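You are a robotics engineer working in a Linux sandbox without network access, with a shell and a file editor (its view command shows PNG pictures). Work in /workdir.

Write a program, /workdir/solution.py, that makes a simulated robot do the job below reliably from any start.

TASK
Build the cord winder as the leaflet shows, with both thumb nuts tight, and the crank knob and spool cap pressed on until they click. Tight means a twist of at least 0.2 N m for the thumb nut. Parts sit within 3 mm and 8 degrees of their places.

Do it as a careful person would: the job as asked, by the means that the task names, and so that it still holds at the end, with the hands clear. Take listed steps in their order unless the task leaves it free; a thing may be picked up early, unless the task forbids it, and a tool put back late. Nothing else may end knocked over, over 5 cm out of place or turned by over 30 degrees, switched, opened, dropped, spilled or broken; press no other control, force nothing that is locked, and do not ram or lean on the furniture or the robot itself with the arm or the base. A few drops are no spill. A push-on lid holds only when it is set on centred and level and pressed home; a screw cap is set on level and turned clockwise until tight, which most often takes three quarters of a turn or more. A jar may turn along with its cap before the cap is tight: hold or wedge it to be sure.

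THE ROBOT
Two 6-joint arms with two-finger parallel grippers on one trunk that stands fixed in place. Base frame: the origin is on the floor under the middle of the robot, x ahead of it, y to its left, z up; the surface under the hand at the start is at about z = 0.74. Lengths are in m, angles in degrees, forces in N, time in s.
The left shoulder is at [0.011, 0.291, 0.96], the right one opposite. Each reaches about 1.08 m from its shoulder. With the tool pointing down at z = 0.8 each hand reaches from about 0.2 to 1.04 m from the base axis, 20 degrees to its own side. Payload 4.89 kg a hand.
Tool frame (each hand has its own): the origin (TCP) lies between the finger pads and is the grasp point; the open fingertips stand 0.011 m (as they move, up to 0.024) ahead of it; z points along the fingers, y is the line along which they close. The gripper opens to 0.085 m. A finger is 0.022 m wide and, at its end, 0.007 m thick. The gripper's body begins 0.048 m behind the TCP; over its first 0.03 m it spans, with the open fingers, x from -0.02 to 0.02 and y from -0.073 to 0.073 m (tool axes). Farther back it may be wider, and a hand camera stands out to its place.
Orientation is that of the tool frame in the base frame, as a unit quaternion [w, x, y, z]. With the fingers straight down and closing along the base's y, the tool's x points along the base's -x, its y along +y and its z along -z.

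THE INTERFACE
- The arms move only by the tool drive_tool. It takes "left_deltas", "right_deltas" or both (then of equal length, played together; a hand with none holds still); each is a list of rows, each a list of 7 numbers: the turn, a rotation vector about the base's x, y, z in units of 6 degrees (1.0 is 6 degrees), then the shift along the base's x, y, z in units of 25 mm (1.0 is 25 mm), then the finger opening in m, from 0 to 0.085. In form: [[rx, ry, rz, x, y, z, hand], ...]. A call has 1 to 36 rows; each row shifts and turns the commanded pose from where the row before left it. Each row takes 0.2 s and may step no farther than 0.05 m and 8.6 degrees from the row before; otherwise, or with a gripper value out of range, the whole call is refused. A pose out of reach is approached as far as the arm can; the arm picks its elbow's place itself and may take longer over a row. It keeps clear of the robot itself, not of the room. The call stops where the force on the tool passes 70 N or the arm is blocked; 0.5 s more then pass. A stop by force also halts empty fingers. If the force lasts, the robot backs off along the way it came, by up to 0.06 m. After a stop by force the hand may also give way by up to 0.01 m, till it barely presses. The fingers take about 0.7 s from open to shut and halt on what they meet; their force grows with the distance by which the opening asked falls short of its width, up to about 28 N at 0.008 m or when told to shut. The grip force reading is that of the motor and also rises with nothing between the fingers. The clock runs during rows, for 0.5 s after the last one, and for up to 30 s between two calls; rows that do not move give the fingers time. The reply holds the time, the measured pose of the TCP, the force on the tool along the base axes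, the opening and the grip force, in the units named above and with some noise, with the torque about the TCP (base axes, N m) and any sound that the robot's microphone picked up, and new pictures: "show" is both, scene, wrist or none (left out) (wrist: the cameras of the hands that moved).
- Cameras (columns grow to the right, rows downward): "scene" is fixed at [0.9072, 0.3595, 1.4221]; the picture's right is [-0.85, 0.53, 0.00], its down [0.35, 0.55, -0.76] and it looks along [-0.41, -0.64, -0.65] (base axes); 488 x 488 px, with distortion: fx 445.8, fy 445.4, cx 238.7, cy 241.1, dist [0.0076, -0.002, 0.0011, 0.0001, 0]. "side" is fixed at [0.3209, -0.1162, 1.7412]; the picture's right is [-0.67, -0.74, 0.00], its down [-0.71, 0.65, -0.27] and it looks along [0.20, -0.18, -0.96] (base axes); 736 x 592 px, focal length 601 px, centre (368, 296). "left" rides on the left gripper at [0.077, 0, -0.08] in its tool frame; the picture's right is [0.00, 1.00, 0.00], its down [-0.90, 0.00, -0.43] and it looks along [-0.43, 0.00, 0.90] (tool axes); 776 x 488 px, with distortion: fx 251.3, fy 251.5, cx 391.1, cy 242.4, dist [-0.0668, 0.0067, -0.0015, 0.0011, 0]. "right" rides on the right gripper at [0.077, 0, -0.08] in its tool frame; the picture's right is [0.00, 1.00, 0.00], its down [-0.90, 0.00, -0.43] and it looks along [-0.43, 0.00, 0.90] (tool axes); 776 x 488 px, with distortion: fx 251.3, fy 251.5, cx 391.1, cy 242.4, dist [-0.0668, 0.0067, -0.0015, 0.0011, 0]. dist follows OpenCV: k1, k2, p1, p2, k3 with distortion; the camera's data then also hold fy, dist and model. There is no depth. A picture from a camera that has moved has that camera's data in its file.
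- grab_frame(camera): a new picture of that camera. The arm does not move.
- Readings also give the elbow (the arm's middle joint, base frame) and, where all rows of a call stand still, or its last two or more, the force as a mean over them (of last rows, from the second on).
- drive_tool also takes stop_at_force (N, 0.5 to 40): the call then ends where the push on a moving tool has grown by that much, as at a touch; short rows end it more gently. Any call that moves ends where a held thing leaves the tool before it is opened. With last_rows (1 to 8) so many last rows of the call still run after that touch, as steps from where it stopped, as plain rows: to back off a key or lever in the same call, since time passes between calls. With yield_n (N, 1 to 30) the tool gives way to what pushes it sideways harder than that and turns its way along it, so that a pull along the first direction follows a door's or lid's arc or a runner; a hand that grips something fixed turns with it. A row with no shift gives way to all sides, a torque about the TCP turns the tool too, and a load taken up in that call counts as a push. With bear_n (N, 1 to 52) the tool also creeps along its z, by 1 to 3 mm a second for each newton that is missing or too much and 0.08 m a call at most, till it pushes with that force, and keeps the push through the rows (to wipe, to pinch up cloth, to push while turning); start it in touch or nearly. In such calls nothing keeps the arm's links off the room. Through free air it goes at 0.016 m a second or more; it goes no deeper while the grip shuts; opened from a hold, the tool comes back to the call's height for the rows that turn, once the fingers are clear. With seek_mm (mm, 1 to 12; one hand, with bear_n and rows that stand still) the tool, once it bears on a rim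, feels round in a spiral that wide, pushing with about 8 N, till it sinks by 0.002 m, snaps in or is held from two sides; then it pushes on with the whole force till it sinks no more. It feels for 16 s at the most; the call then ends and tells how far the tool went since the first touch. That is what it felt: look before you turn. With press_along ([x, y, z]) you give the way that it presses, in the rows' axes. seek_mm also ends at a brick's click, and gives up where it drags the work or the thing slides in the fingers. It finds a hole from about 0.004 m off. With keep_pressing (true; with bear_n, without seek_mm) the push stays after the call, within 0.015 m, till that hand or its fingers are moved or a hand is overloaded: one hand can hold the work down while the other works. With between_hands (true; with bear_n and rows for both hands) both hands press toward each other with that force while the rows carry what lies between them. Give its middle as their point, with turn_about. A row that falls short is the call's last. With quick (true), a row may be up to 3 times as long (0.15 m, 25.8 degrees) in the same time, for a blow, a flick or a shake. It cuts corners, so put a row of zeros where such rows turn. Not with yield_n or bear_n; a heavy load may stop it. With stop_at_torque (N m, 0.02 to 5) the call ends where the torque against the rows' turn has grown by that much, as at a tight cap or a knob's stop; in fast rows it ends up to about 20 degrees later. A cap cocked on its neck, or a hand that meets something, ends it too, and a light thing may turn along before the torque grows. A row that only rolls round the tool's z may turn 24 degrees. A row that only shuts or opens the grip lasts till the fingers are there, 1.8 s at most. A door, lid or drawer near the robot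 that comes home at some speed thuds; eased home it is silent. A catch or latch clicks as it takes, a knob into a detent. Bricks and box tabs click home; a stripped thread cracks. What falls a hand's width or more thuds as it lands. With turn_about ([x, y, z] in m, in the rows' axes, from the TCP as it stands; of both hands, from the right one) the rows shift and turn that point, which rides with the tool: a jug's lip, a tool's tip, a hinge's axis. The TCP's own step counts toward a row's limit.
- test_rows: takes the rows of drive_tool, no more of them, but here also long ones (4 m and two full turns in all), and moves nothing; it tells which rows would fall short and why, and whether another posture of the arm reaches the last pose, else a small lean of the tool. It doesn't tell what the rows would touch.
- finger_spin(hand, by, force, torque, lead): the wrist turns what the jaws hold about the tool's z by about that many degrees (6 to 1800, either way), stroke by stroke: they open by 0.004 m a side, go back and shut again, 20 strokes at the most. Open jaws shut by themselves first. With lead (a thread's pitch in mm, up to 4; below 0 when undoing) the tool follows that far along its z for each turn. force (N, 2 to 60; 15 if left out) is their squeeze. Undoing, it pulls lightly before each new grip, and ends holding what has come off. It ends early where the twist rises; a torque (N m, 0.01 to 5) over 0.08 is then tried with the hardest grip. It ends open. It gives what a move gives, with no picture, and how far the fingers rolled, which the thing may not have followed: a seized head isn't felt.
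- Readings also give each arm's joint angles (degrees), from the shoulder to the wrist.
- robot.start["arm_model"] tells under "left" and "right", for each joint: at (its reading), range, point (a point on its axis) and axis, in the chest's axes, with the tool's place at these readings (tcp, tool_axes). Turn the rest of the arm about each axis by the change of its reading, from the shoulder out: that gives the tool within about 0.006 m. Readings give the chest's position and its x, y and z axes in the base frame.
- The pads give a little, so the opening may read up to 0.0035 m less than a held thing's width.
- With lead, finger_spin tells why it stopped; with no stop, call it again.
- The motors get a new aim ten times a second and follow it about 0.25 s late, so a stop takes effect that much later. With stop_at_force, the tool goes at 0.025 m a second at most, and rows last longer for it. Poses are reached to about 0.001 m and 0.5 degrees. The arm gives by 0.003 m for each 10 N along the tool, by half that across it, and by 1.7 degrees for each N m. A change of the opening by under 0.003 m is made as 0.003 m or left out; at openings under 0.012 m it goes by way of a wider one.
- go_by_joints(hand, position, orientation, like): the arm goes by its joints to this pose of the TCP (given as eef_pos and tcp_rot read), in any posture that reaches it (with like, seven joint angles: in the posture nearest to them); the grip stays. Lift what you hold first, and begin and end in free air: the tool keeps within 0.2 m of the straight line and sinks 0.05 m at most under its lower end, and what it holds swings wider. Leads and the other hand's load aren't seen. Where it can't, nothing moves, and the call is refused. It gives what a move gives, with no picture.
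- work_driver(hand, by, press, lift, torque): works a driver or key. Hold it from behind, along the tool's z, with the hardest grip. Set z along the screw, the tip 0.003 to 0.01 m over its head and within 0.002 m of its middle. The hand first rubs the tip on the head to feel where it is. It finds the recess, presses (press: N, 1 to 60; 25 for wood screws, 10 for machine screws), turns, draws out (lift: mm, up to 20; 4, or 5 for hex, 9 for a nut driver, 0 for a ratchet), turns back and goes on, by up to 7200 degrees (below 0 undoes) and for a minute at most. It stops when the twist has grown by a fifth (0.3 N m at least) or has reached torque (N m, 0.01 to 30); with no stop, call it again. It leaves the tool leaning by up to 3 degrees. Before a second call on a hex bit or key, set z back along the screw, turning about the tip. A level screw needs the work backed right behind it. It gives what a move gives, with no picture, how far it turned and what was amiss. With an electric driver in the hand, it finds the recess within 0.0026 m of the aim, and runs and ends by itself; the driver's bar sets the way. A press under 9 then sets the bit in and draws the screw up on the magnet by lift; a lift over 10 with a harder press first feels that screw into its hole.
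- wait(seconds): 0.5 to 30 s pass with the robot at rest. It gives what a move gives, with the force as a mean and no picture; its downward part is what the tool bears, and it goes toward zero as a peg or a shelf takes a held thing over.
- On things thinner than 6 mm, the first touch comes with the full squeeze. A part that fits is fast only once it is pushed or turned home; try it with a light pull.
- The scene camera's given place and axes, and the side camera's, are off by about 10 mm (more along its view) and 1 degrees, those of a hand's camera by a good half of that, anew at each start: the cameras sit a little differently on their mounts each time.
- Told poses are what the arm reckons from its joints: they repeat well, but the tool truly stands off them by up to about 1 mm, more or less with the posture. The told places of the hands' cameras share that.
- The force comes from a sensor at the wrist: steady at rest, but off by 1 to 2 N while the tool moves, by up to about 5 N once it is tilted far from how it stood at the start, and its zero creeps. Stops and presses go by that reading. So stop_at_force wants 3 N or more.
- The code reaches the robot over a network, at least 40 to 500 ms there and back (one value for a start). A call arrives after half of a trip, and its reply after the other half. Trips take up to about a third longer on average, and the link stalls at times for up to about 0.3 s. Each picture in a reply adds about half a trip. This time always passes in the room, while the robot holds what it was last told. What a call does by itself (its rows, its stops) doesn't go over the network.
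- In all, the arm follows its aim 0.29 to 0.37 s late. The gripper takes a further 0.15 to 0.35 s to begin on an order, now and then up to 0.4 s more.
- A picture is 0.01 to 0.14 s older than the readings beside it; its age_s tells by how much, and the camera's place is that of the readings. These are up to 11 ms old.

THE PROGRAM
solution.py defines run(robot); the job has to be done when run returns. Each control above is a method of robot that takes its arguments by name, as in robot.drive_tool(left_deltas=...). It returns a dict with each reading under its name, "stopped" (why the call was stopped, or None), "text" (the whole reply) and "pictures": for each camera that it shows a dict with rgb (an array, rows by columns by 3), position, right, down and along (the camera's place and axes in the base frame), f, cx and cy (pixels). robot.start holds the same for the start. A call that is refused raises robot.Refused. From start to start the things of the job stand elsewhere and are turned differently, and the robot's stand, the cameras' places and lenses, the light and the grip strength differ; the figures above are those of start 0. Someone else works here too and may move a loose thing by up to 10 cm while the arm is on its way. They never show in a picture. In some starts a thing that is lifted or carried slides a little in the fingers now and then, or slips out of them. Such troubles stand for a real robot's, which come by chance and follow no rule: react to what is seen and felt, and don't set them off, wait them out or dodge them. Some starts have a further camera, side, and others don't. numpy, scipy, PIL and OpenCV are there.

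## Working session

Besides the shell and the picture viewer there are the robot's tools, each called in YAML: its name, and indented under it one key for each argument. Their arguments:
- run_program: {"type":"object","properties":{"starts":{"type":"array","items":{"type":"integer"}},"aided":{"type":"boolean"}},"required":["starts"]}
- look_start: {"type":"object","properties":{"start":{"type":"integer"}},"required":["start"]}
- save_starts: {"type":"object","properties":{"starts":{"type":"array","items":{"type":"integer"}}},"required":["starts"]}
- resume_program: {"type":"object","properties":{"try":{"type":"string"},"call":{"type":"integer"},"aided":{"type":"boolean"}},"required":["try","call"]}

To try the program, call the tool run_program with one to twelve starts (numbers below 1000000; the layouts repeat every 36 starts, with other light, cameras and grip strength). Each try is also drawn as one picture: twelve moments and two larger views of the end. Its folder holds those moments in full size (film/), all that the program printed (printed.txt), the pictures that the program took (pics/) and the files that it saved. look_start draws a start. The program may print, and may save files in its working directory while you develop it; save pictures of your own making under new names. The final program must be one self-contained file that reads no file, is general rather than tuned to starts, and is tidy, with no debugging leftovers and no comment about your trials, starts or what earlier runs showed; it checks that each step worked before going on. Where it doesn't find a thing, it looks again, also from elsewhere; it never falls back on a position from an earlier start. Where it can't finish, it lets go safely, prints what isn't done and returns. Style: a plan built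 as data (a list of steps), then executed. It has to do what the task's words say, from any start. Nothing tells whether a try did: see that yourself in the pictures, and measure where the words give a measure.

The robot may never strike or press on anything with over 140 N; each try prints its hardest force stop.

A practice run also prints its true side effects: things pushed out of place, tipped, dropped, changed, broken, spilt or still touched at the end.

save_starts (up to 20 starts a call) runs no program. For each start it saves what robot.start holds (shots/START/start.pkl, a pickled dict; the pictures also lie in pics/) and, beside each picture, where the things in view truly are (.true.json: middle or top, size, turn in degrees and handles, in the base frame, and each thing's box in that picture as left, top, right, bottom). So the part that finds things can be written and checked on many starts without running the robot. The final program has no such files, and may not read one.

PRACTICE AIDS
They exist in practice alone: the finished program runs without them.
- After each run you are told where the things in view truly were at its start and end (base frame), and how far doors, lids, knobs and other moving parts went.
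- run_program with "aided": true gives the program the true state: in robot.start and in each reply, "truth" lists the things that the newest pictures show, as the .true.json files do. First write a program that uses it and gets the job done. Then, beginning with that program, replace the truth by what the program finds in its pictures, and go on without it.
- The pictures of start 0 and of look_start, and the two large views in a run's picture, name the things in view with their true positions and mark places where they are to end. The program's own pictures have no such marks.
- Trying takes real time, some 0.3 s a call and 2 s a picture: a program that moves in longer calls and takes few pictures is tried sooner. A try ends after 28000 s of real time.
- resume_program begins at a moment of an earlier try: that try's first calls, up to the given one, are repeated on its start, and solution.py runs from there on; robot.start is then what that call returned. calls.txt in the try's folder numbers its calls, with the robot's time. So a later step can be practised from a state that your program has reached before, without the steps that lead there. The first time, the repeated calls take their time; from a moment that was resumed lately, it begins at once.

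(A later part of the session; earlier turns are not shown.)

```bash
cd /workdir && cat src/c_finding.py src/d_hand.py src/e_planning.py
```

```text
# ---------------------------------------------------------------- finding things

CELL = 4 * MM
PAINT_OF = {"base": "green", "leaflet": "white", "bridge": "white", "large gear": "white", "idler gear": "yellow",
            "thumb nut": "yellow", "spindle gear": "orange", "crank": "black", "spool cap": "black",
            "crank knob": "red", "spool": "blue", "cord guide": "grey"}
COARSE_TURNS = {"base": range(0, 180, 5), "leaflet": range(-130, -49, 5), "bridge": range(0, 180, 4),
                "crank": range(0, 360, 15)}
ROUGH_TURNS = {"cord guide": range(0, 180, 30)}


class Patch:
    """A grid of cells over a part of the table."""

    def __init__(self, middle, reach):
        self.counts = 4 * np.ceil(np.broadcast_to(reach, 2) / (2 * CELL)).astype(int)
        self.corner = np.asarray(middle[:2]) - self.counts * CELL / 2

    def place(self, cells):
        return self.corner + (np.asarray(cells) + 0.5) * CELL

    def cells(self, points, split=1):
        """The indices of the cells under these points, in a grid that is split times finer."""
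        return tuple(np.clip((points[:, :2] - self.corner) * (split / CELL), 0, self.counts * split - 1).astype(int).T)

    def paint_maps(self, views, paint, heights, blockers=()):
        """For each view and height: how well it sees each cell, and how likely the paint lies in that line of sight."""
        knots = self.place(np.moveaxis(np.indices(self.counts // 4), 0, -1) * 4 + 1.5)
        for view in views:
            layer, weights, paints = np.dstack([view.clear(blockers), view.painted(paint)]), [], []
            for height in heights:
                points = np.dstack([knots, np.full(knots.shape[:2], TABLE + height)])
                nearness = 0.1 / ((points - view.camera[:3, 3]) ** 2).sum(2)
                maps = cv2.resize(np.dstack([view.project(points), nearness]), tuple(self.counts[::-1]))
                sampled = view.sample(maps[..., :2], layer)
                weights.append(sampled[..., 0] * maps[..., 2])
                paints.append(sampled[..., 1])
            yield np.float32(weights), np.float32(paints)


WORK_AREA = Patch((0.74, -0.22), (0.48, 0.68))


@functools.cache
def stencil(kind):
    """Level cuts through a thing: their heights, and weights that count its inside for it and its surround against."""
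    shape = SHAPES[kind]
    half = int((np.linalg.norm(shape.corners[:, :2], axis=1).max() + 12 * MM) / CELL)
    cells = (np.moveaxis(np.indices((2 * half + 1,) * 2), 0, -1).reshape(-1, 2) - half) * CELL
    levels = np.arange(1 * MM, 7 * MM if kind == "leaflet" else shape.corners[:, 2].max(), 2 * MM)
    distance = np.array([shape.distance(np.c_[cells, np.full(len(cells), level)]) for level in levels])
    heights, distance = levels[2::4], np.minimum.accumulate(distance[::-1])[::-1][2::4]
    inside, around = distance < 0, (distance > 3 * MM) & (distance < 10 * MM)
    if kind == "leaflet":
        inside, around = inside & (cells[:, 1] < -60 * MM), around & (cells[:, 1] < -60 * MM)
    kept = inside.sum(1) > 0.1 * inside.sum(1).max()
    weights = inside[kept] / inside[kept].sum() - 0.7 * around[kept] / around[kept].sum()
    return heights[kept], np.float32(weights).reshape(-1, 2 * half + 1, 2 * half + 1)


def candidates(kind, views, patch, blockers=(), most=3):
    """The poses at which the pictures best show the paint of such a thing in its shape, with their scores."""
    heights, cuts = stencil(kind)
    seen, painted = 0.05, 0
    for weights, paints in patch.paint_maps(views, PAINT_OF[kind], heights, blockers):
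        seen, painted = seen + weights, painted + weights * paints
    turns, half = COARSE_TURNS.get(kind, [0]), cuts.shape[1] // 2
    scores = np.array([sum(cv2.filter2D(layer, -1, cv2.warpAffine(cut, turning, cut.shape), borderType=0)
                           for layer, cut in zip(painted / seen, cuts))
                       for turning in (cv2.getRotationMatrix2D((half, half), turn, 1) for turn in turns)])
    best, found = scores.max(0), []
    while len(found) < most and best.max() > 0.15:
        row, column = np.unravel_index(best.argmax(), best.shape)
        frame = pose((*patch.place((row, column)), TABLE), turns[scores[:, row, column].argmax()])
        found.append((Thing(kind, frame), float(best[row, column])))
        cv2.circle(best, (int(column), int(row)), max(half - 1, 6), 0, -1)
    return found


def nearest(views, thing, count=4):
    showing = [view for view in views if view.shows(apply(thing.frame, thing.shape.points[::25])).mean() > 0.4]
    return sorted(showing, key=lambda view: np.linalg.norm(view.camera[:3, 3] - thing.middle))[:count]


def overlaps(thing, other):
    return other.shape.distance(apply(inverse(other.frame) @ thing.frame, [(0, 0, 5 * MM)]))[0] < 3 * MM


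def find(kind, views, patch, known):
    """The likeliest thing of this kind in the patch that is none of the known things, or None."""
    best, best_merit = None, 0.12
    for thing, score in candidates(kind, views, patch, [other for other in known if other.kind == "leaflet"], 5):
        if score < best_merit or any(overlaps(thing, other) for other in known):
            continue
        near = nearest(views, thing)
        turn_to_fit(thing, near, ROUGH_TURNS.get(kind, [0]), known, (6, 4, 2.5, 1.5))
        merit = score * agreement(thing, near, known)
        if merit > best_merit:
            best, best_merit = thing, merit
    if best and kind in ("base", "bridge"):
        turn_to_fit(best, nearest(views, best), (0, 180), known)
    return best


def clutter_map(views, known):
    """The cells of the work area in which no view shows bare table and no known thing stands."""
    bare = np.max([(weights[0] > 0.1) * paints[0] for weights, paints in WORK_AREA.paint_maps(views, "wood", [0])], 0)
    taken = np.zeros(bare.shape, bool)
    for thing in known:
        taken[WORK_AREA.cells(apply(thing.frame, thing.shape.skin))] = True
    strange = ndimage.binary_opening((bare < 0.85) & ~ndimage.binary_dilation(taken, iterations=4), np.ones((3, 3)))
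    return strange | ndimage.binary_closing(strange, np.ones((9, 9)))


# ---------------------------------------------------------------- the arms

FINGERS_DOWN = np.diag([-1.0, 1, -1])
WIDE_OPEN = 0.085
STRIDE, SWING, MOST_ROWS = 0.045, 8.3, 36


def tool_pose(place, yaw, lean=(0, 0, 0)):
    """The tool pointing down, turned by yaw (0: camera towards the robot), then leant by a rotation vector."""
    return pose(place, axes=Rotation.from_rotvec(lean, degrees=True).as_matrix() @ pose(yaw=yaw)[:3, :3] @ FINGERS_DOWN)


def yaw_and_lean(tool):
    upright = pose(axes=tool[:3, :3] @ FINGERS_DOWN)
    lean = unit(np.cross(UP, upright[:3, 2])) * lean_of(upright)
    return yaw_of(nudged(upright, np.r_[0, 0, 0, -np.radians(lean)])), lean


def raised(frame, height):
    return pose(height * UP) @ frame


class Hand:
    """One arm: its readings, the pose it was last told to take, and what it holds."""

    def __init__(self, robot, name):
        self.robot, self.name, self.reply = robot, name, robot.start
        self.side = 1 if name == "left" else -1
        self.pivot = np.array([0.06, 0.42 * self.side, 0.96])
        self.mount = Mount()
        self.opening = WIDE_OPEN
        self.aim, self.free_moves = self.frame, 1
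        self.load, self.hold, self.grasp, self.likeness = None, None, None, 0
        self.clicked = False

    def read(self, key):
        return np.array(self.reply[f"{self.name}_{key}"], float)

    @property
    def frame(self):
        w, x, y, z = self.read("tcp_rot")
        return pose(self.read("eef_pos"), axes=Rotation.from_quat([x, y, z, w]).as_matrix())

    def azimuth(self, tool):
        """The heading of the plane in which the arm folds when the tool is at this pose."""
        wrist = apply(tool, (0, 0, -0.242)) - self.pivot
        offset = np.arcsin(min(1.0, 0.1333 / np.hypot(*wrist[:2])))
        return np.degrees(np.arctan2(wrist[1], wrist[0]) + self.side * offset)

    def fold(self, tool):
        """How much farther the arm could stretch from this pose, and points along its wrist and forearm."""
        azimuth, wrist = self.azimuth(tool), apply(tool, (0, 0, -0.242))
        ahead, across = heading(azimuth), heading(azimuth + 90)
        joint = wrist + 0.0997 * unit(np.cross(across, tool[:3, 2]))
        reach = np.array([(joint - self.pivot) @ ahead, joint[2] - self.pivot[2]])
        span = np.linalg.norm(reach)
        rise = np.arctan2(*reach[::-1]) + np.arccos(np.clip((span ** 2 + 0.425 ** 2 - 0.392 ** 2) / (0.85 * span), -1, 1))
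        elbow = self.pivot + 0.425 * (np.cos(rise) * ahead + np.sin(rise) * UP)
        forearm = np.linspace(self.pivot + reach[0] * ahead + reach[1] * UP, elbow, 7)
        return 0.817 - span, np.vstack([wrist, joint, (joint + forearm[0]) / 2, forearm])

    def roll(self, tool):
        """The wrist's roll at this pose, from the middle of its range."""
        return wrap(yaw_and_lean(tool)[0] - self.azimuth(tool))

    def between(self, start, end, stride=STRIDE, swing=SWING):
        """Evenly spaced poses after start up to end, along which the wrist stays inside its range."""
        ends = np.array([np.r_[tool[:3, 3], self.azimuth(tool) + self.roll(tool), yaw_and_lean(tool)[1]]
                         for tool in (start, end)])
        way = ends[1] - ends[0]
        count = int(np.ceil(max(np.linalg.norm(way[:3]) / stride, np.linalg.norm(way[3:]) / swing, 1)))
        return [tool_pose(at[:3], at[3], at[4:]) for at in np.linspace(*ends, count + 1)[1:]]

    def take(self, reply, free=False):
        """Notes a reply. After a touch the aim is where the tool got; in free air it is the mean of such readings."""
        self.reply = reply
        self.clicked |= bool(re.search("heard:.*(snap|click)", reply["text"]))
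        self.free_moves = self.free_moves + 1 if free else 1
        frame = self.frame
        miss = np.r_[frame[:3, 3] - self.aim[:3, 3], cv2.Rodrigues(frame[:3, :3] @ self.aim[:3, :3].T)[0].ravel()]
        self.aim = nudged(self.aim, miss / (min(self.free_moves, 4) if np.abs(miss[:3]).max() < 1.5 * MM else 1))
        if self.load:
            self.load.frame = frame @ self.hold
        return reply

    def drive(self, frames, **options):
        """Takes the tool through these poses, a row each, and tells why it stopped short, if it did."""
        for first in range(0, len(frames), MOST_ROWS):
            rows = []
            for frame in frames[first:first + MOST_ROWS]:
                turn = Rotation.from_matrix(frame[:3, :3] @ self.aim[:3, :3].T).as_rotvec(degrees=True)
                rows.append([*map(float, np.r_[turn / 6, (frame[:3, 3] - self.aim[:3, 3]) / 0.025, self.opening])])
                self.aim = frame
            last = first + MOST_ROWS >= len(frames)
            given = {key: value for key, value in options.items() if last or key != "show"}
            reply = self.robot.drive_tool(**{f"{self.name}_deltas": rows}, **given)
            touched = reply["stopped"] or "bear_n" in options or "yield_n" in options
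            if last or touched:
                self.take(reply, free=not touched)
            if reply["stopped"]:
                return reply["stopped"]
        return None

    def go(self, *waypoints, stride=STRIDE, swing=SWING, rest=1, **options):
        frames = [self.aim]
        for waypoint in waypoints:
            frames += self.between(frames[-1], waypoint, stride, swing)
        return self.drive(frames[1:] + frames[-1:] * rest, **options)

    def settle(self, tool):
        """Goes to a pose near by, and once more if it came off it."""
        self.go(tool)
        if np.linalg.norm((self.frame - tool)[:3, 3]) > 0.8 * MM:
            self.go(tool)

    def feel_down(self, depth, force=4, stride=2 * MM):
        """Goes straight down until it meets something, and tells whether it did."""
        return bool(self.go(raised(self.aim, -depth), stride=stride, stop_at_force=force))

    def roll_by(self, *strokes, **options):
        """Rolls the upright tool briskly; each stroke is a turn and the opening kept during it."""
        rows = []
        for turn, opening in strokes:
            count = max(1, int(np.ceil(abs(turn) / 23)))
            rows += [[0, 0, float(turn) / count / 6, 0, 0, 0, opening]] * count
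            self.aim, self.opening = nudged(self.aim, np.radians([0, 0, 0, 0, 0, turn])), opening
        reply = self.robot.drive_tool(**{f"{self.name}_deltas": rows}, **options)
        return self.take(reply, free=not reply["stopped"])["stopped"]

    def set_fingers(self, opening, **options):
        self.opening = min(opening, WIDE_OPEN)
        self.drive([self.aim] * 2, **options)

    def view(self):
        return View(self.reply["pictures"][self.name], self.mount, float(self.read("width")))

    def look(self, *waypoints):
        """Goes by the waypoints, if any, and takes a picture once the arm is at rest."""
        if self.go(*waypoints, rest=2, show="wrist"):
            self.go(rest=2, show="wrist")
        return self.view()


# ---------------------------------------------------------------- grasps and free space

CLUTTER_HEIGHT = 0.085
FINGER_ROOM, RELEASE_ROOM = 24 * MM, 10 * MM
ANY_TURN = range(0, 360, 10)


class Grip(NamedTuple):
    """Width between the pads and height of the fingertips (mm), and the tool's turns against the part."""
    width: float
    tips: float
    turns: tuple = ANY_TURN


GRIPS = {
    "large gear": [Grip(17.6, 11.8)],
    "spindle gear": [Grip(16, 11.8)],
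    "idler gear": [Grip(43.2, 1.8, range(9, 360, 18))],
    "bridge": [Grip(31.7, 1.8, (0, 180))],
    "thumb nut": [Grip(25.4, 3)],
    "crank": [Grip(23.8, 2, [turn + flip for turn in range(-30, 31, 10) for flip in (0, 180)])],
    "crank knob": [Grip(18.6, 7)],
    "spool": [Grip(45.8, 1.2)],
    "spool cap": [Grip(23.7, 3)],
    "cord guide": [Grip(23.9, 5, (0, 180)), Grip(18, 5, (90, 270))],
}


class Grasp(NamedTuple):
    """The tool's pose in a part's frame, the width between the pads, and how far the tool leans from the part's axis."""
    tool: np.ndarray
    width: float
    lean: float


def grasps(kind, leans):
    """The grasps of a part. A leaning tool tips about the line along which it closes, its low corner near the axis."""
    for grip in GRIPS[kind]:
        for lean in leans:
            tip = np.radians(abs(lean))
            tips = np.array([np.sign(lean) * 11 * (np.cos(2 * tip) - np.cos(tip)), 0, grip.tips + 11 * np.sin(tip)])
            tool = tool_pose(tips * MM, 0, (0, lean, 0)) @ pose(-fingertip(grip.width * MM) * UP)
            yield from (Grasp(pose(yaw=turn) @ tool, grip.width * MM, lean) for turn in grip.turns)


class Terrain:
    """The height of all that stands on the table; what is not known by name counts as high as a carton."""

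    def __init__(self, things, clutter):
        known = np.full(WORK_AREA.counts * 2, TABLE, np.float32)
        for thing in things:
            points = apply(thing.frame, thing.shape.skin)
            np.maximum.at(known, WORK_AREA.cells(points, 2), np.float32(points[:, 2]))
        self.heights = {False: known,
                        True: np.maximum(known, np.float32(TABLE + CLUTTER_HEIGHT * clutter.repeat(2, 0).repeat(2, 1)))}
        self.grown = functools.cache(self.grown)

    def grown(self, margin, wary):
        size = 2 * round(2 * margin / CELL) + 1
        form = cv2.MORPH_ELLIPSE if size < 30 else cv2.MORPH_RECT
        return cv2.dilate(self.heights[wary], cv2.getStructuringElement(form, (size, size)))

    def room(self, points, margin, wary=True):
        """How far each point lies above what stands within the margin of it."""
        return points[:, 2] - self.grown(margin, wary)[WORK_AREA.cells(points, 2)]

    def crowding(self, points, margins=(4 * MM, 10 * MM, 16 * MM, 24 * MM)):
        """Grows with the number of points that come near something."""
        cells = WORK_AREA.cells(points, 2)
        return sum(np.log1p((points[:, 2] < self.grown(margin, True)[cells]).sum()) * weight
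                   for margin, weight in zip(margins, (3, 1.5, 0.7, 0.3)))

    def hazard(self, hand, tool, opening, headroom=0.1):
        """A measure of the risk in bringing the tool straight down to this pose; infinite if it cannot be done."""
        slack, arm = hand.fold(tool)
        roll = abs(hand.roll(tool))
        if roll > 164 or slack < 6 * MM or hand.fold(raised(tool, headroom))[0] < 2 * MM:
            return np.inf
        points = apply(tool, gripper(round(opening / MM)).skin[::2])
        if self.room(points, 2 * MM, False).min() < 0 or self.room(arm, 50 * MM, False).min() < 55 * MM:
            return np.inf
        return (self.crowding(points) + 5 * (self.room(arm, 60 * MM).min() < 70 * MM)
                + max(0, 25 - slack / MM) / 6 + (roll / 150) ** 2)

    def route(self, hand, goal):
        """The waypoints of the lowest safe way to the goal: up, across and down."""
        body = gripper(round(hand.opening / MM)).skin[::3]
        if hand.load:
            body = np.vstack([body, apply(hand.hold, hand.load.shape.skin)])
        clearance = 15 * MM if hand.load else 40 * MM
        start, routes = hand.aim, []
        far = np.linalg.norm((goal - start)[:2, 3]) > 0.15
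        for inward in (0, 0.1, 0.2) if far else (0,):
            steps = [start] + hand.between(start, goal, 20 * MM)
            via = pose((-inward, 0, 0)) @ steps[len(steps) // 2]
            steps = [start] + hand.between(start, via, 20 * MM) + hand.between(via, goal, 20 * MM)
            height = clearance + max(tool[2, 3] - min(self.room(apply(tool, body), 20 * MM).min(),
                                                      self.room(hand.fold(tool)[1], 60 * MM).min() - 55 * MM)
                                     for tool in steps)
            routes.append((height + 0.3 * inward, height, via))
        _, height, via = min(routes, key=lambda route: route[0])
        up, over = (raised(tool, max(0, height - tool[2, 3])) for tool in (start, goal))
        return [up, raised(via, (up[2, 3] + over[2, 3]) / 2 - via[2, 3]), over, goal]
```

```bash
cd /workdir && cat src/f_bench.py src/g_build.py
```

```text
# ---------------------------------------------------------------- knowing, fetching and setting down

LOOKOUTS = {
    "left": [(0.52, 0.06, -35, 0), (0.78, 0.08, 0, 8), (0.74, 0.22, 45, 0)],
    "right": [(0.52, -0.58, 0, 0), (0.72, -0.68, -45, 0), (0.86, -0.52, 0, 8), (0.84, -0.22, 0, 8),
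              (0.70, -0.12, 60, 0), (0.52, -0.24, 0, 0), (0.69, -0.36, 0, 0)],
}
LOOKOUT_HEIGHT = 1.05
STOCK = ["leaflet", "base", "bridge", "large gear", "idler gear", "spool", "spindle gear", "crank", "spool cap",
         "crank knob", "cord guide", "thumb nut", "thumb nut"]
FINE_TURNS = {"large gear": np.arange(0, 180, 2.0), "idler gear": np.arange(0, 18, 2.0), "bridge": (0, 180),
              "spindle gear": np.arange(0, 60, 3.0), "spool": np.arange(0, 60, 4.0)}
LEANS = (0, 10, -10, 20, -20, 30, -30, 38, 45, 52)
CONVINCING = 0.4


class Setback(Exception):
    """Something went wrong that another attempt may mend."""


class Bench:
    """The two hands and what they know of the table."""

    def __init__(self, robot):
        self.left, self.right = Hand(robot, "left"), Hand(robot, "right")
        self.things, self.built, self.decoys = [], [], []
        self.clutter = np.zeros(WORK_AREA.counts, bool)

    def named(self, kind):
        return next((thing for thing in self.things if thing.kind == kind), None)

    def terrain(self):
        return Terrain([thing for thing in self.things if thing not in (self.left.load, self.right.load)], self.clutter)

    def park(self, hand):
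        place = np.array([0.36, 0.52 * hand.side, LOOKOUT_HEIGHT])
        if np.linalg.norm(hand.aim[:3, 3] - place) > 0.02:
            hand.go(raised(hand.aim, min(0.12, LOOKOUT_HEIGHT - hand.aim[2, 3])))
            hand.go(*self.terrain().route(hand, tool_pose(place, 0)))

    def travel(self, hand, goal):
        """Takes the hand to the goal over all that stands in the way, and returns the picture from there."""
        self.park(self.left if hand is self.right else self.right)
        view = hand.look(*self.terrain().route(hand, goal))
        self.check_hold(hand)
        if np.linalg.norm((view.tool - goal)[:3, 3]) > 6 * MM:
            raise Setback(f"the {hand.name} hand did not get where it was sent")
        return view

    def check_hold(self, hand):
        if hand.load and hand.read("width") < hand.grasp.width - 5 * MM:
            part, hand.load = hand.load, None
            part.frame = pose((*part.frame[:2, 3], TABLE), yaw_of(part.frame))
            raise Setback(f"the {part.kind} slipped from the fingers")

    def overview(self):
        views = []
        for hand, other in ((self.left, self.right), (self.right, self.left)):
            hand.go(raised(hand.aim, LOOKOUT_HEIGHT - hand.aim[2, 3]))
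            self.park(other)
            hand.opening = WIDE_OPEN
            views += [hand.look(tool_pose((x, y, LOOKOUT_HEIGHT), yaw, -pitch * heading(yaw + 90)))
                      for x, y, yaw, pitch in LOOKOUTS[hand.name]]
        return views

    def take_stock(self, views, kinds):
        """Finds anew all things of these kinds that are not yet built in."""
        self.things = list(self.built)
        for number, kind in enumerate(kinds):
            if sum(thing.kind == kind for thing in self.things) <= kinds[:number].count(kind):
                thing = find(kind, views, WORK_AREA, self.things + self.decoys)
                self.things += [thing] if thing else []

    def survey(self):
        """Looks over the whole table, and learns from what it finds how the cameras sit."""
        views = self.overview()
        if not self.built:
            for kinds, reaches in ((["base"], (12, 8, 5, 3)), (STOCK[:6], (10, 7, 4, 2.5)), (STOCK, (5, 3, 2, 1.5))):
                self.take_stock(views, kinds)
                calibrate([thing for thing in self.things if thing.kind != "leaflet"], views, reaches)
        self.take_stock(views, STOCK)
        self.clutter = clutter_map(views, self.things)

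    def loose(self, kind):
        """The nearest loose part of this kind; it is looked for if none is known."""
        for _ in range(2):
            parts = [thing for thing in self.things if thing.kind == kind and thing not in self.built]
            if parts:
                return min(parts, key=lambda part: np.linalg.norm(part.middle - self.right.pivot))
            self.survey()
        raise Setback(f"no {kind} is to be seen")

    def recognise(self, part, view):
        """Fits a part to a close picture, seeking it round about if it is not where it was. Tells if it is there."""
        turn_to_fit(part, [view], ROUGH_TURNS.get(part.kind, [0]), self.things, (6, 4, 2.5, 1.5, 1.5))
        if part.kind in FINE_TURNS:
            turn_to_fit(part, [view], FINE_TURNS[part.kind], self.things)
            fit(part, [view], reaches=(2, 1.5), blockers=self.things)
        return agreement(part, [view], self.things) > CONVINCING

    def look_round(self, hand, spot, height=0.23):
        """Pictures of a spot from three sides."""
        hand.opening, away = WIDE_OPEN, spot - hand.pivot
        distance, bearing = np.hypot(*away[:2]), np.degrees(np.arctan2(away[1], away[0]))
        place = hand.pivot * [1, 1, 0] + min(distance, 0.88 - height / 6) * heading(bearing) + (TABLE + height) * UP
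        return [self.travel(hand, tool_pose(place, bearing + turn)) for turn in (-70, 0, 70)]

    def seek(self, hand, part):
        """Looks for a part round the place where it was last known; it is forgotten if it is not there."""
        self.things.remove(part)
        found = find(part.kind, self.look_round(hand, part.middle), Patch(part.middle, 0.2), self.things + self.decoys)
        self.things += [found] if found else []

    def choose_grasp(self, part, onward):
        """The safest hand and grasp; onward rates what is to follow an upright grasp by the right hand."""
        terrain, options = self.terrain(), []
        for hand, leans in ((self.right, (0,)), (self.right, LEANS[1:]), (self.left, LEANS)):
            for grasp in grasps(part.kind, leans):
                tool = part.frame @ grasp.tool
                cost = terrain.hazard(hand, tool, grasp.width + FINGER_ROOM)
                if cost < np.inf:
                    cost += onward(grasp) if leans == (0,) else 12 + abs(grasp.lean) / 5
                    options.append((cost + abs(hand.roll(tool) - hand.roll(hand.aim)) / 120, hand, grasp))
            if options and min(option[0] for option in options) < 12:
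                break
        cost, hand, grasp = min(options, key=lambda option: option[0], default=(np.inf, None, None))
        if cost == np.inf:
            raise Setback(f"no hand can get at the {part.kind}")
        return hand, grasp

    def pick_up(self, kind, onward):
        """Takes a loose part of this kind in one of the hands, and returns that hand."""
        for _ in range(4):
            part = self.loose(kind)
            hand, grasp = self.choose_grasp(part, onward)
            hand.opening = min(grasp.width + FINGER_ROOM, WIDE_OPEN)
            if not self.recognise(part, self.travel(hand, raised(part.frame @ grasp.tool, 0.1))):
                self.seek(hand, part)
                continue
            hand, grasp = self.choose_grasp(part, onward)
            hand.opening = min(grasp.width + FINGER_ROOM, WIDE_OPEN)
            view = self.travel(hand, raised(part.frame @ grasp.tool, 0.05))
            fit(part, [view], blockers=self.things)
            if agreement(part, [view], self.things) > CONVINCING and self.reach_round(hand, part, grasp):
                self.close_on(hand, part, grasp)
                return hand
        raise Setback(f"the {kind} is not where it seemed to be")

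    def reach_round(self, hand, part, grasp):
        """Lowers the open fingers round a part, and tells whether it then stands between them."""
        tool, before = part.frame @ grasp.tool, part.middle
        hand.go(raised(tool, 0.045), tool, stride=4 * MM, rest=2, stop_at_force=6, show="wrist")
        if hand.frame[2, 3] > tool[2, 3] + 2.5 * MM:
            return False
        view = hand.view()
        fit(part, [view], spread((3, 3, 0), (0, 0, 5)), blockers=self.things)
        return agreement(part, [view], self.things) > 0.3 and np.linalg.norm(part.middle - before) < 6 * MM

    def close_on(self, hand, part, grasp):
        hand.set_fingers(0, show="wrist")
        if abs(hand.read("width") - grasp.width) > 2.5 * MM:
            hand.set_fingers(grasp.width + FINGER_ROOM)
            raise Setback(f"the fingers did not close on the {part.kind} as they should")
        view = hand.view()
        part.frame = hand.frame @ pose((0, -(inverse(hand.frame) @ part.frame)[1, 3], 0)) @ inverse(hand.frame) @ part.frame
        fit(part, [view], spread((3, 3, 0), (0, 0, 5)), blockers=self.things)
        hand.load, hand.hold, hand.grasp = part, inverse(view.tool) @ part.frame, grasp
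        hand.likeness = agreement(part, [view], self.things)

    def review_hold(self, hand, view):
        """Fits the part in the fingers to a picture, in case it has slid."""
        part, others = hand.load, [thing for thing in self.things if thing is not hand.load]
        part.frame = view.tool @ hand.hold
        slid, about = Thing(part.kind, part.frame), pose(part.middle, axes=view.tool[:3, :3])
        fit(part, [view], spread((3, 3, 0), (0, 0, 3)), (3, 2, 1.5), others)
        likeness = agreement(part, [view], others)
        if np.linalg.norm(part.middle - slid.middle) > 0.7 * MM or likeness < 0.7 * hand.likeness:
            fit(slid, [view], spread((5, 0.5, 5), (0, 10, 8)), (9, 6, 4, 2.5, 1.5, 1.5), others, about)
            if agreement(slid, [view], others) > likeness + 0.05:
                part.frame = slid.frame
        hand.hold = inverse(view.tool) @ part.frame

    def let_go(self, hand):
        hand.load = None
        hand.set_fingers(hand.grasp.width + RELEASE_ROOM)

    def set_down(self, hand):
        """Stands the held part on a free spot where the right hand can take it upright."""
        part, terrain, options = hand.load, self.terrain(), []
        skin, rim = part.shape.skin[::4], ring(0.055, 0.002, sides=60)
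        for x in np.arange(0.44, 0.85, 0.03):
            for y in np.arange(-0.6, 0.1, 0.03):
                place = np.array([x, y, TABLE])
                if 0.45 < np.hypot(*(place - self.right.pivot)[:2]) < 0.84:
                    options.append((np.linalg.norm(place - part.middle) * 10 + terrain.crowding(place + rim)
                                    + 10 * terrain.crowding(place + skin + MM * UP), place))
        frames = [(cost, pose(place, yaw_of(part.frame) + turn))
                  for cost, place in sorted(options, key=lambda option: option[0])[:25] for turn in range(-60, 61, 20)]
        cost, frame = min(((cost + terrain.hazard(hand, frame @ inverse(hand.hold), hand.grasp.width + FINGER_ROOM)
                            + 10 * terrain.crowding(apply(frame, skin) + MM * UP), frame) for cost, frame in frames),
                          key=lambda option: option[0])
        if cost == np.inf:
            raise Setback(f"there is no room to set the {part.kind} down")
        self.review_hold(hand, self.travel(hand, raised(frame @ inverse(hand.hold), 0.02)))
        hand.go(raised(frame @ inverse(hand.hold), 0.01))
        hand.feel_down(0.02)
        self.check_hold(hand)
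        self.let_go(hand)
        part.frame = pose((*part.frame[:2, 3], TABLE), yaw_of(part.frame))
        hand.set_fingers(hand.grasp.width + FINGER_ROOM)

    def fetch(self, kind, onward):
        """Gets a part upright into the right hand, bringing it nearer first if need be."""
        for _ in range(3):
            hand = self.pick_up(kind, onward)
            if hand is self.right and hand.grasp.lean == 0:
                return hand.load
            self.set_down(hand)
        raise Setback(f"the {kind} stays out of reach")


# ---------------------------------------------------------------- building

TIGHT_TWIST = 0.33
THREAD_TURN = 2190
GEARING = {"crank": 1, "large gear": 1, "idler gear": -26 / 20, "spindle gear": 26 / 12, "spool": 26 / 12}
ATTEMPTS = 5


class Step(NamedTuple):
    """One step of the leaflet. Lengths are in mm, turns in degrees."""
    action: str
    kind: str
    on: str = "base"        # the part in whose frame the seat is given
    seat: tuple = (0, 0, 0)
    turn: float = 0         # the part's turn on its seat
    period: float = 10      # turned by this much, it fits just as well
    entry: float = 0        # how far above its seat it first meets what it goes on
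    catch: float = 0        # how far above its seat it rests until it is pressed or screwed home
    twist: float = 0        # how far to twist it to and fro if it hangs
    facing: float = None    # the heading on the base to which the crank is then turned


class Builder(Bench):
    """Carries out the steps."""

    def move_winder(self, frame):
        """Notes a new pose of the base; what is built on it goes along."""
        shift = frame @ inverse(self.named("base").frame)
        for part in self.built:
            part.frame = shift @ part.frame

    def look_at_winder(self, view):
        """Fits the base to a picture, and looks for it round about if it is not there."""
        others = [thing for thing in self.things if thing.kind != "base"]
        base = Thing("base", self.named("base").frame)
        fit(base, [view], spread((3, 3, 0), (0, 0, 2)), blockers=others)
        if agreement(base, [view], others) > 0.25:
            return self.move_winder(base.frame)
        self.clear_hands()
        views, others = self.look_round(self.right, base.middle), [thing for thing in others if thing not in self.built]
        found = find("base", views, Patch(base.middle, 0.3), others)
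        if found:
            self.move_winder(found.frame)
        raise Setback("the base is not where it was")

    def study_base(self, step):
        """Finds the base and takes close pictures of it, which settle how the right camera sits."""
        base = self.loose("base")
        views = self.look_round(self.right, base.middle, 0.13)
        turn_to_fit(base, views, (0, 180), self.things)
        calibrate([base], views, (4, 2.5, 1.5, 1.5))
        if agreement(base, views, self.things) < CONVINCING:
            self.things.remove(base)
            raise Setback("the base is not where it seemed to be")
        self.built.append(base)

    def seats(self, step):
        """The poses in which the step's part sits right."""
        frames = [self.named(step.on).frame @ pose(np.multiply(step.seat, MM), step.turn + turn)
                  for turn in np.arange(0, 360, step.period)]
        if step.kind == "crank":
            return [min(frames, key=lambda frame: frame[:3, 0] @ self.named("base").frame[:3, 0])]
        return frames

    def rater(self, step, width):
        """A function that rates a pose of the tool at the step's seat by its yaw."""
        terrain, seat = self.terrain(), self.seats(step)[0]
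        place = seat[:3, 3] + (GRIPS[step.kind][0].tips * MM + fingertip(width)) * UP
        rate = functools.cache(lambda yaw: terrain.hazard(self.right, tool_pose(place, yaw), width + RELEASE_ROOM,
                                                          step.entry * MM + 0.04))
        return lambda tool: rate(5 * round(yaw_and_lean(tool)[0] / 5))

    def bring_over(self, step, best_seat=None):
        """Fetches the step's part and holds it just above its seat."""
        hand, rate = self.right, self.rater(step, GRIPS[step.kind][0].width * MM)
        part = self.fetch(step.kind, lambda grasp: min(rate(seat @ grasp.tool) for seat in self.seats(step)))
        best_seat = best_seat or (lambda tool: rate(tool) + abs(hand.roll(tool) - hand.roll(hand.aim)) / 120)

        def target():
            return min((seat @ inverse(hand.hold) for seat in self.seats(step)), key=best_seat)

        view = self.travel(hand, raised(target(), (step.entry + 30) * MM))
        self.look_at_winder(view)
        self.review_hold(hand, view)
        if step.on != "base":
            parent = self.named(step.on)
            if step.period == 60:
                turn_to_fit(parent, [view], np.arange(-30, 30, 3), self.things)
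            fit(parent, [view], spread((0, 0, 0), (0, 0, 5)), (3, 2, 1.5), self.things)
        view = hand.look(raised(target(), (step.entry + 7) * MM))
        self.check_hold(hand)
        self.look_at_winder(view)
        self.review_hold(hand, view)
        hand.settle(raised(target(), (step.entry + 4) * MM))
        return part

    def height_over_seat(self, step, part):
        return (part.frame - self.seats(step)[0])[2, 3]

    def wiggle(self, radius, twist):
        """Bears lightly on the held part while leading it round a small circle and twisting it to and fro."""
        hand = self.right
        middle, angles = hand.load.frame[:3, 3], np.linspace(0, 2 * np.pi, 17)[1:]
        circle = [pose(middle + radius * heading(np.degrees(2 * angle)) * min(1, 2.5 * np.sin(angle / 2)),
                       twist * np.sin(angle)) @ pose(-middle) @ hand.aim for angle in angles]
        hand.go(*circle, bear_n=4)

    def lower(self, step):
        """Lets the held part down until it rests on its seat or its catch."""
        hand, hangs = self.right, 0
        part, hand.clicked = hand.load, False
        while hangs < 4:
            touched = hand.feel_down(self.height_over_seat(step, part) + (5 - step.catch) * MM)
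            self.check_hold(hand)
            before = self.height_over_seat(step, part)
            if before < (step.catch + 3) * MM:
                if not touched and not step.catch:
                    raise Setback(f"the {part.kind} met no seat")
                hand.go(rest=3, bear_n=4)
                return
            self.wiggle((0.5 + 0.6 * hangs) * MM, step.twist * min(1, (hangs + 1) / 3))
            hangs += self.height_over_seat(step, part) > before - 1.5 * MM
        raise Setback(f"the {part.kind} does not go down")

    def confirm(self, step, part):
        """Lifts the hand off and checks in a picture that the part sits in its place."""
        hand = self.right
        hand.go(raised(hand.aim, 0.02))
        hand.opening = 0.06
        view = hand.look(raised(hand.aim, 0.05))
        self.look_at_winder(view)
        seat = min(self.seats(step), key=lambda frame: abs(yaw_of(inverse(frame) @ part.frame)))
        part.frame = seat
        fit(part, [view], spread((0, 0, 3), (0, 0, 5)), blockers=self.things)
        off, sure = self.height_over_seat(step, part), agreement(part, [view], self.things)
        part.frame = raised(part.frame, -off)
        if abs(off) > 3 * MM or sure < 0.3:
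            raise Setback(f"the {part.kind} does not sit in its place")
        self.built.append(part)

    def put_on(self, step):
        part = self.bring_over(step)
        self.lower(step)
        if step.facing is not None:
            self.swing(part.frame, step.facing)
        self.let_go(self.right)
        self.confirm(step, part)

    def press_on(self, step):
        hand, part = self.right, self.bring_over(step)
        self.lower(step)
        if not hand.clicked:
            hand.feel_down(self.height_over_seat(step, part) + 8 * MM, 28, 1.5 * MM)
        self.let_go(hand)
        if not hand.clicked:
            top = apply(self.seats(step)[0], part.shape.corners[:, 2].max() * UP) + fingertip(0) * UP
            above = raised(tool_pose(top, yaw_and_lean(hand.aim)[0]), (step.entry + 6) * MM)
            hand.go(raised(hand.aim, above[2, 3] - hand.aim[2, 3]))
            hand.set_fingers(0)
            hand.settle(above)
            hand.feel_down((step.entry + 18) * MM, 36, 1.5 * MM)
        if not hand.clicked:
            raise Setback(f"the {part.kind} did not click")
        self.confirm(step, part)

    def free_arc(self, step):
        """The yaws at which the longest clockwise stroke of the fingers round a nut begins and ends."""
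        hand, terrain, width = self.right, self.terrain(), GRIPS[step.kind][0].width * MM
        place = self.seats(step)[0][:3, 3] + (3 * MM + fingertip(width)) * UP
        yaws = hand.azimuth(tool_pose(place, 0)) + np.arange(160, -161, -4)
        skin = gripper(round((width + 13 * MM) / MM)).skin
        runs, _ = ndimage.label([terrain.room(apply(tool_pose(place, yaw), skin), 6 * MM, False).min() > 0
                                 for yaw in yaws])
        if not runs.any():
            raise Setback("there is no room to turn the nut")
        free = yaws[runs == np.bincount(runs[runs > 0]).argmax()]
        return free[0], free[-1]

    def screw_on(self, step):
        hand, (first, last) = self.right, self.free_arc(step)
        nut = self.bring_over(step, lambda tool: abs(wrap(yaw_and_lean(tool)[0] - first + 5)))
        self.lower(step)
        axis, turned = nut.frame[:3, 3], min(first - last - 10, 120)
        hand.drive([pose(axis, -turn) @ pose(-axis) @ hand.aim for turn in np.linspace(0, turned, 16)[1:]], bear_n=4)
        self.let_go(hand)
        width = hand.grasp.width
        loose, snug = width + 7 * MM, width - 4 * MM

        def stand_at(yaw):
            hand.opening = width + RELEASE_ROOM
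            place = self.seats(step)[0][:3, 3] + (3 * MM + fingertip(width)) * UP
            self.look_at_winder(hand.look(tool_pose(place, yaw)))
            hand.settle(tool_pose(self.seats(step)[0][:3, 3] + (3 * MM + fingertip(width)) * UP, yaw))

        stand_at(first)
        hand.roll_by((0, snug))
        while not hand.roll_by((last - first, snug), stop_at_torque=0.09):
            turned += first - last
            if turned > THREAD_TURN + 700:
                raise Setback("the nut does not run down")
            hand.roll_by((0, loose), (first - last, loose), (0, snug))
        hand.set_fingers(width + RELEASE_ROOM)
        for _ in range(6):
            stand_at(first)
            reply = hand.take(hand.robot.finger_spin(hand=hand.name, by=float(min(80, first - last)), force=40,
                                                     torque=TIGHT_TWIST, lead=1.0))
            hand.opening = float(hand.read("width"))
            if "torque asked" in (reply["stopped"] or ""):
                return self.confirm(step, nut)
        raise Setback("the nut does not get tight")

    def arc_to(self, crank, facing):
        """The turns about its axle that bring the crank from this pose to a heading on the base."""
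        whole = wrap(facing - yaw_of(inverse(self.named("base").frame) @ crank))
        return [pose(crank[:3, 3], turn) @ pose(-crank[:3, 3]) for turn in np.linspace(0, whole, 2 + int(abs(whole) / 3))]

    def swing(self, crank, facing):
        """Leads the crank round to a heading on the base; the gears turn with it."""
        hand, arc = self.right, self.arc_to(crank, facing)
        hand.go(*(turn @ hand.aim for turn in arc[1:]), stop_at_force=12)
        for part in self.built:
            part.frame = part.frame @ pose(yaw=yaw_of(arc[-1]) * GEARING.get(part.kind, 0))

    def find_crank(self, view):
        """Fits the crank and its knob to a picture, and returns the crank's heading on the base."""
        crank, knob = self.named("crank"), self.named("crank knob")
        self.look_at_winder(view)
        seat, others = pose((CRANK_ARM * MM, 0, 12.5 * MM)), [thing for thing in self.things if thing is not knob]
        knob.frame = max((crank.frame @ pose(yaw=turn) @ seat for turn in range(-40, 41, 2)),
                         key=lambda frame: agreement(Thing(knob.kind, frame), [view], others))
        fit(knob, [view], spread((3, 3, 0)), blockers=others)
        x, y, _ = knob.middle - crank.frame[:3, 3]
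        crank.frame = pose(crank.frame[:3, 3], np.degrees(np.arctan2(y, x)))
        return yaw_of(inverse(self.named("base").frame) @ crank.frame)

    def turn_crank(self, step):
        """Takes the crank by its knob and turns it to where the leaflet shows it."""
        hand, crank, knob = self.right, self.named("crank"), self.named("crank knob")
        terrain = Terrain([thing for thing in self.things if thing not in (crank, knob)], self.clutter)
        arc = self.arc_to(crank.frame, step.facing)
        grasp = min(grasps(knob.kind, (0,)), key=lambda grasp: sum(
            terrain.hazard(hand, turn @ knob.frame @ grasp.tool, grasp.width + RELEASE_ROOM, 0.05) for turn in arc[::4]))
        hand.opening = grasp.width + RELEASE_ROOM
        self.find_crank(self.travel(hand, raised(knob.frame @ grasp.tool, 0.06)))
        if not self.reach_round(hand, knob, grasp):
            raise Setback("the fingers did not get round the knob")
        self.close_on(hand, knob, grasp)
        self.swing(crank.frame, step.facing)
        self.let_go(hand)
        if abs(wrap(self.find_crank(hand.look(raised(hand.aim, 0.06))) - step.facing)) > 6:
            raise Setback("the crank does not stand as the leaflet shows it")

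    def clear_hands(self):
        """Sets down what is held and lifts the hands off the work."""
        for hand in (self.left, self.right):
            if hand.load:
                self.set_down(hand)
            if hand.aim[2, 3] < 0.88:
                hand.go(raised(hand.aim, 0.88 - hand.aim[2, 3]))

    def carry_out(self, step):
        """Tries a step until it is done, and tells whether it is."""
        for _ in range(ATTEMPTS):
            try:
                self.clear_hands()
                getattr(self, step.action)(step)
                return True
            except Setback as setback:
                print(f"{step.kind}: {setback}")
        return False


PLAN = [
    Step("study_base", "base"),
    Step("put_on", "large gear", seat=(-47, 0, 15.5), turn=60, period=180, entry=19),
    Step("put_on", "spindle gear", seat=(32.1, 0, 15.5), turn=10, period=60, entry=19),
    Step("put_on", "idler gear", seat=(-0.4, 0, 15.5), turn=3, period=18, entry=11.5, twist=9),
    Step("put_on", "bridge", seat=(-17, 0, 27), period=360, entry=64, twist=1.5),
    Step("screw_on", "thumb nut", seat=(STUDS[0], 0, 37), entry=12, catch=6),
    Step("screw_on", "thumb nut", seat=(STUDS[1], 0, 37), entry=12, catch=6),
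    Step("put_on", "crank", "large gear", (0, 0, 23.2), period=60, entry=13.5, twist=25, facing=180),
    Step("press_on", "crank knob", "crank", (CRANK_ARM, 0, 14.1), entry=16, catch=14.2),
    Step("put_on", "spool", "spindle gear", (0, 0, 23.2), period=60, entry=52.5, twist=25),
    Step("press_on", "spool cap", "spindle gear", (0, 0, 64.3), entry=11.3, catch=9.5),
    Step("put_on", "cord guide", seat=(TAB, 0, 13.6), period=180, entry=16.5, twist=5),
    Step("turn_crank", "crank", facing=120),
]


def run(robot):
    builder = Builder(robot)
    builder.survey()
    for number, step in enumerate(PLAN):
        if not builder.carry_out(step):
            print("Not done:", ", ".join(f"{left.action} {left.kind}" for left in PLAN[number:]))
            break
    else:
        print("The cord winder is built.")
    builder.clear_hands()
    for hand in (builder.left, builder.right):
        builder.park(hand)
```

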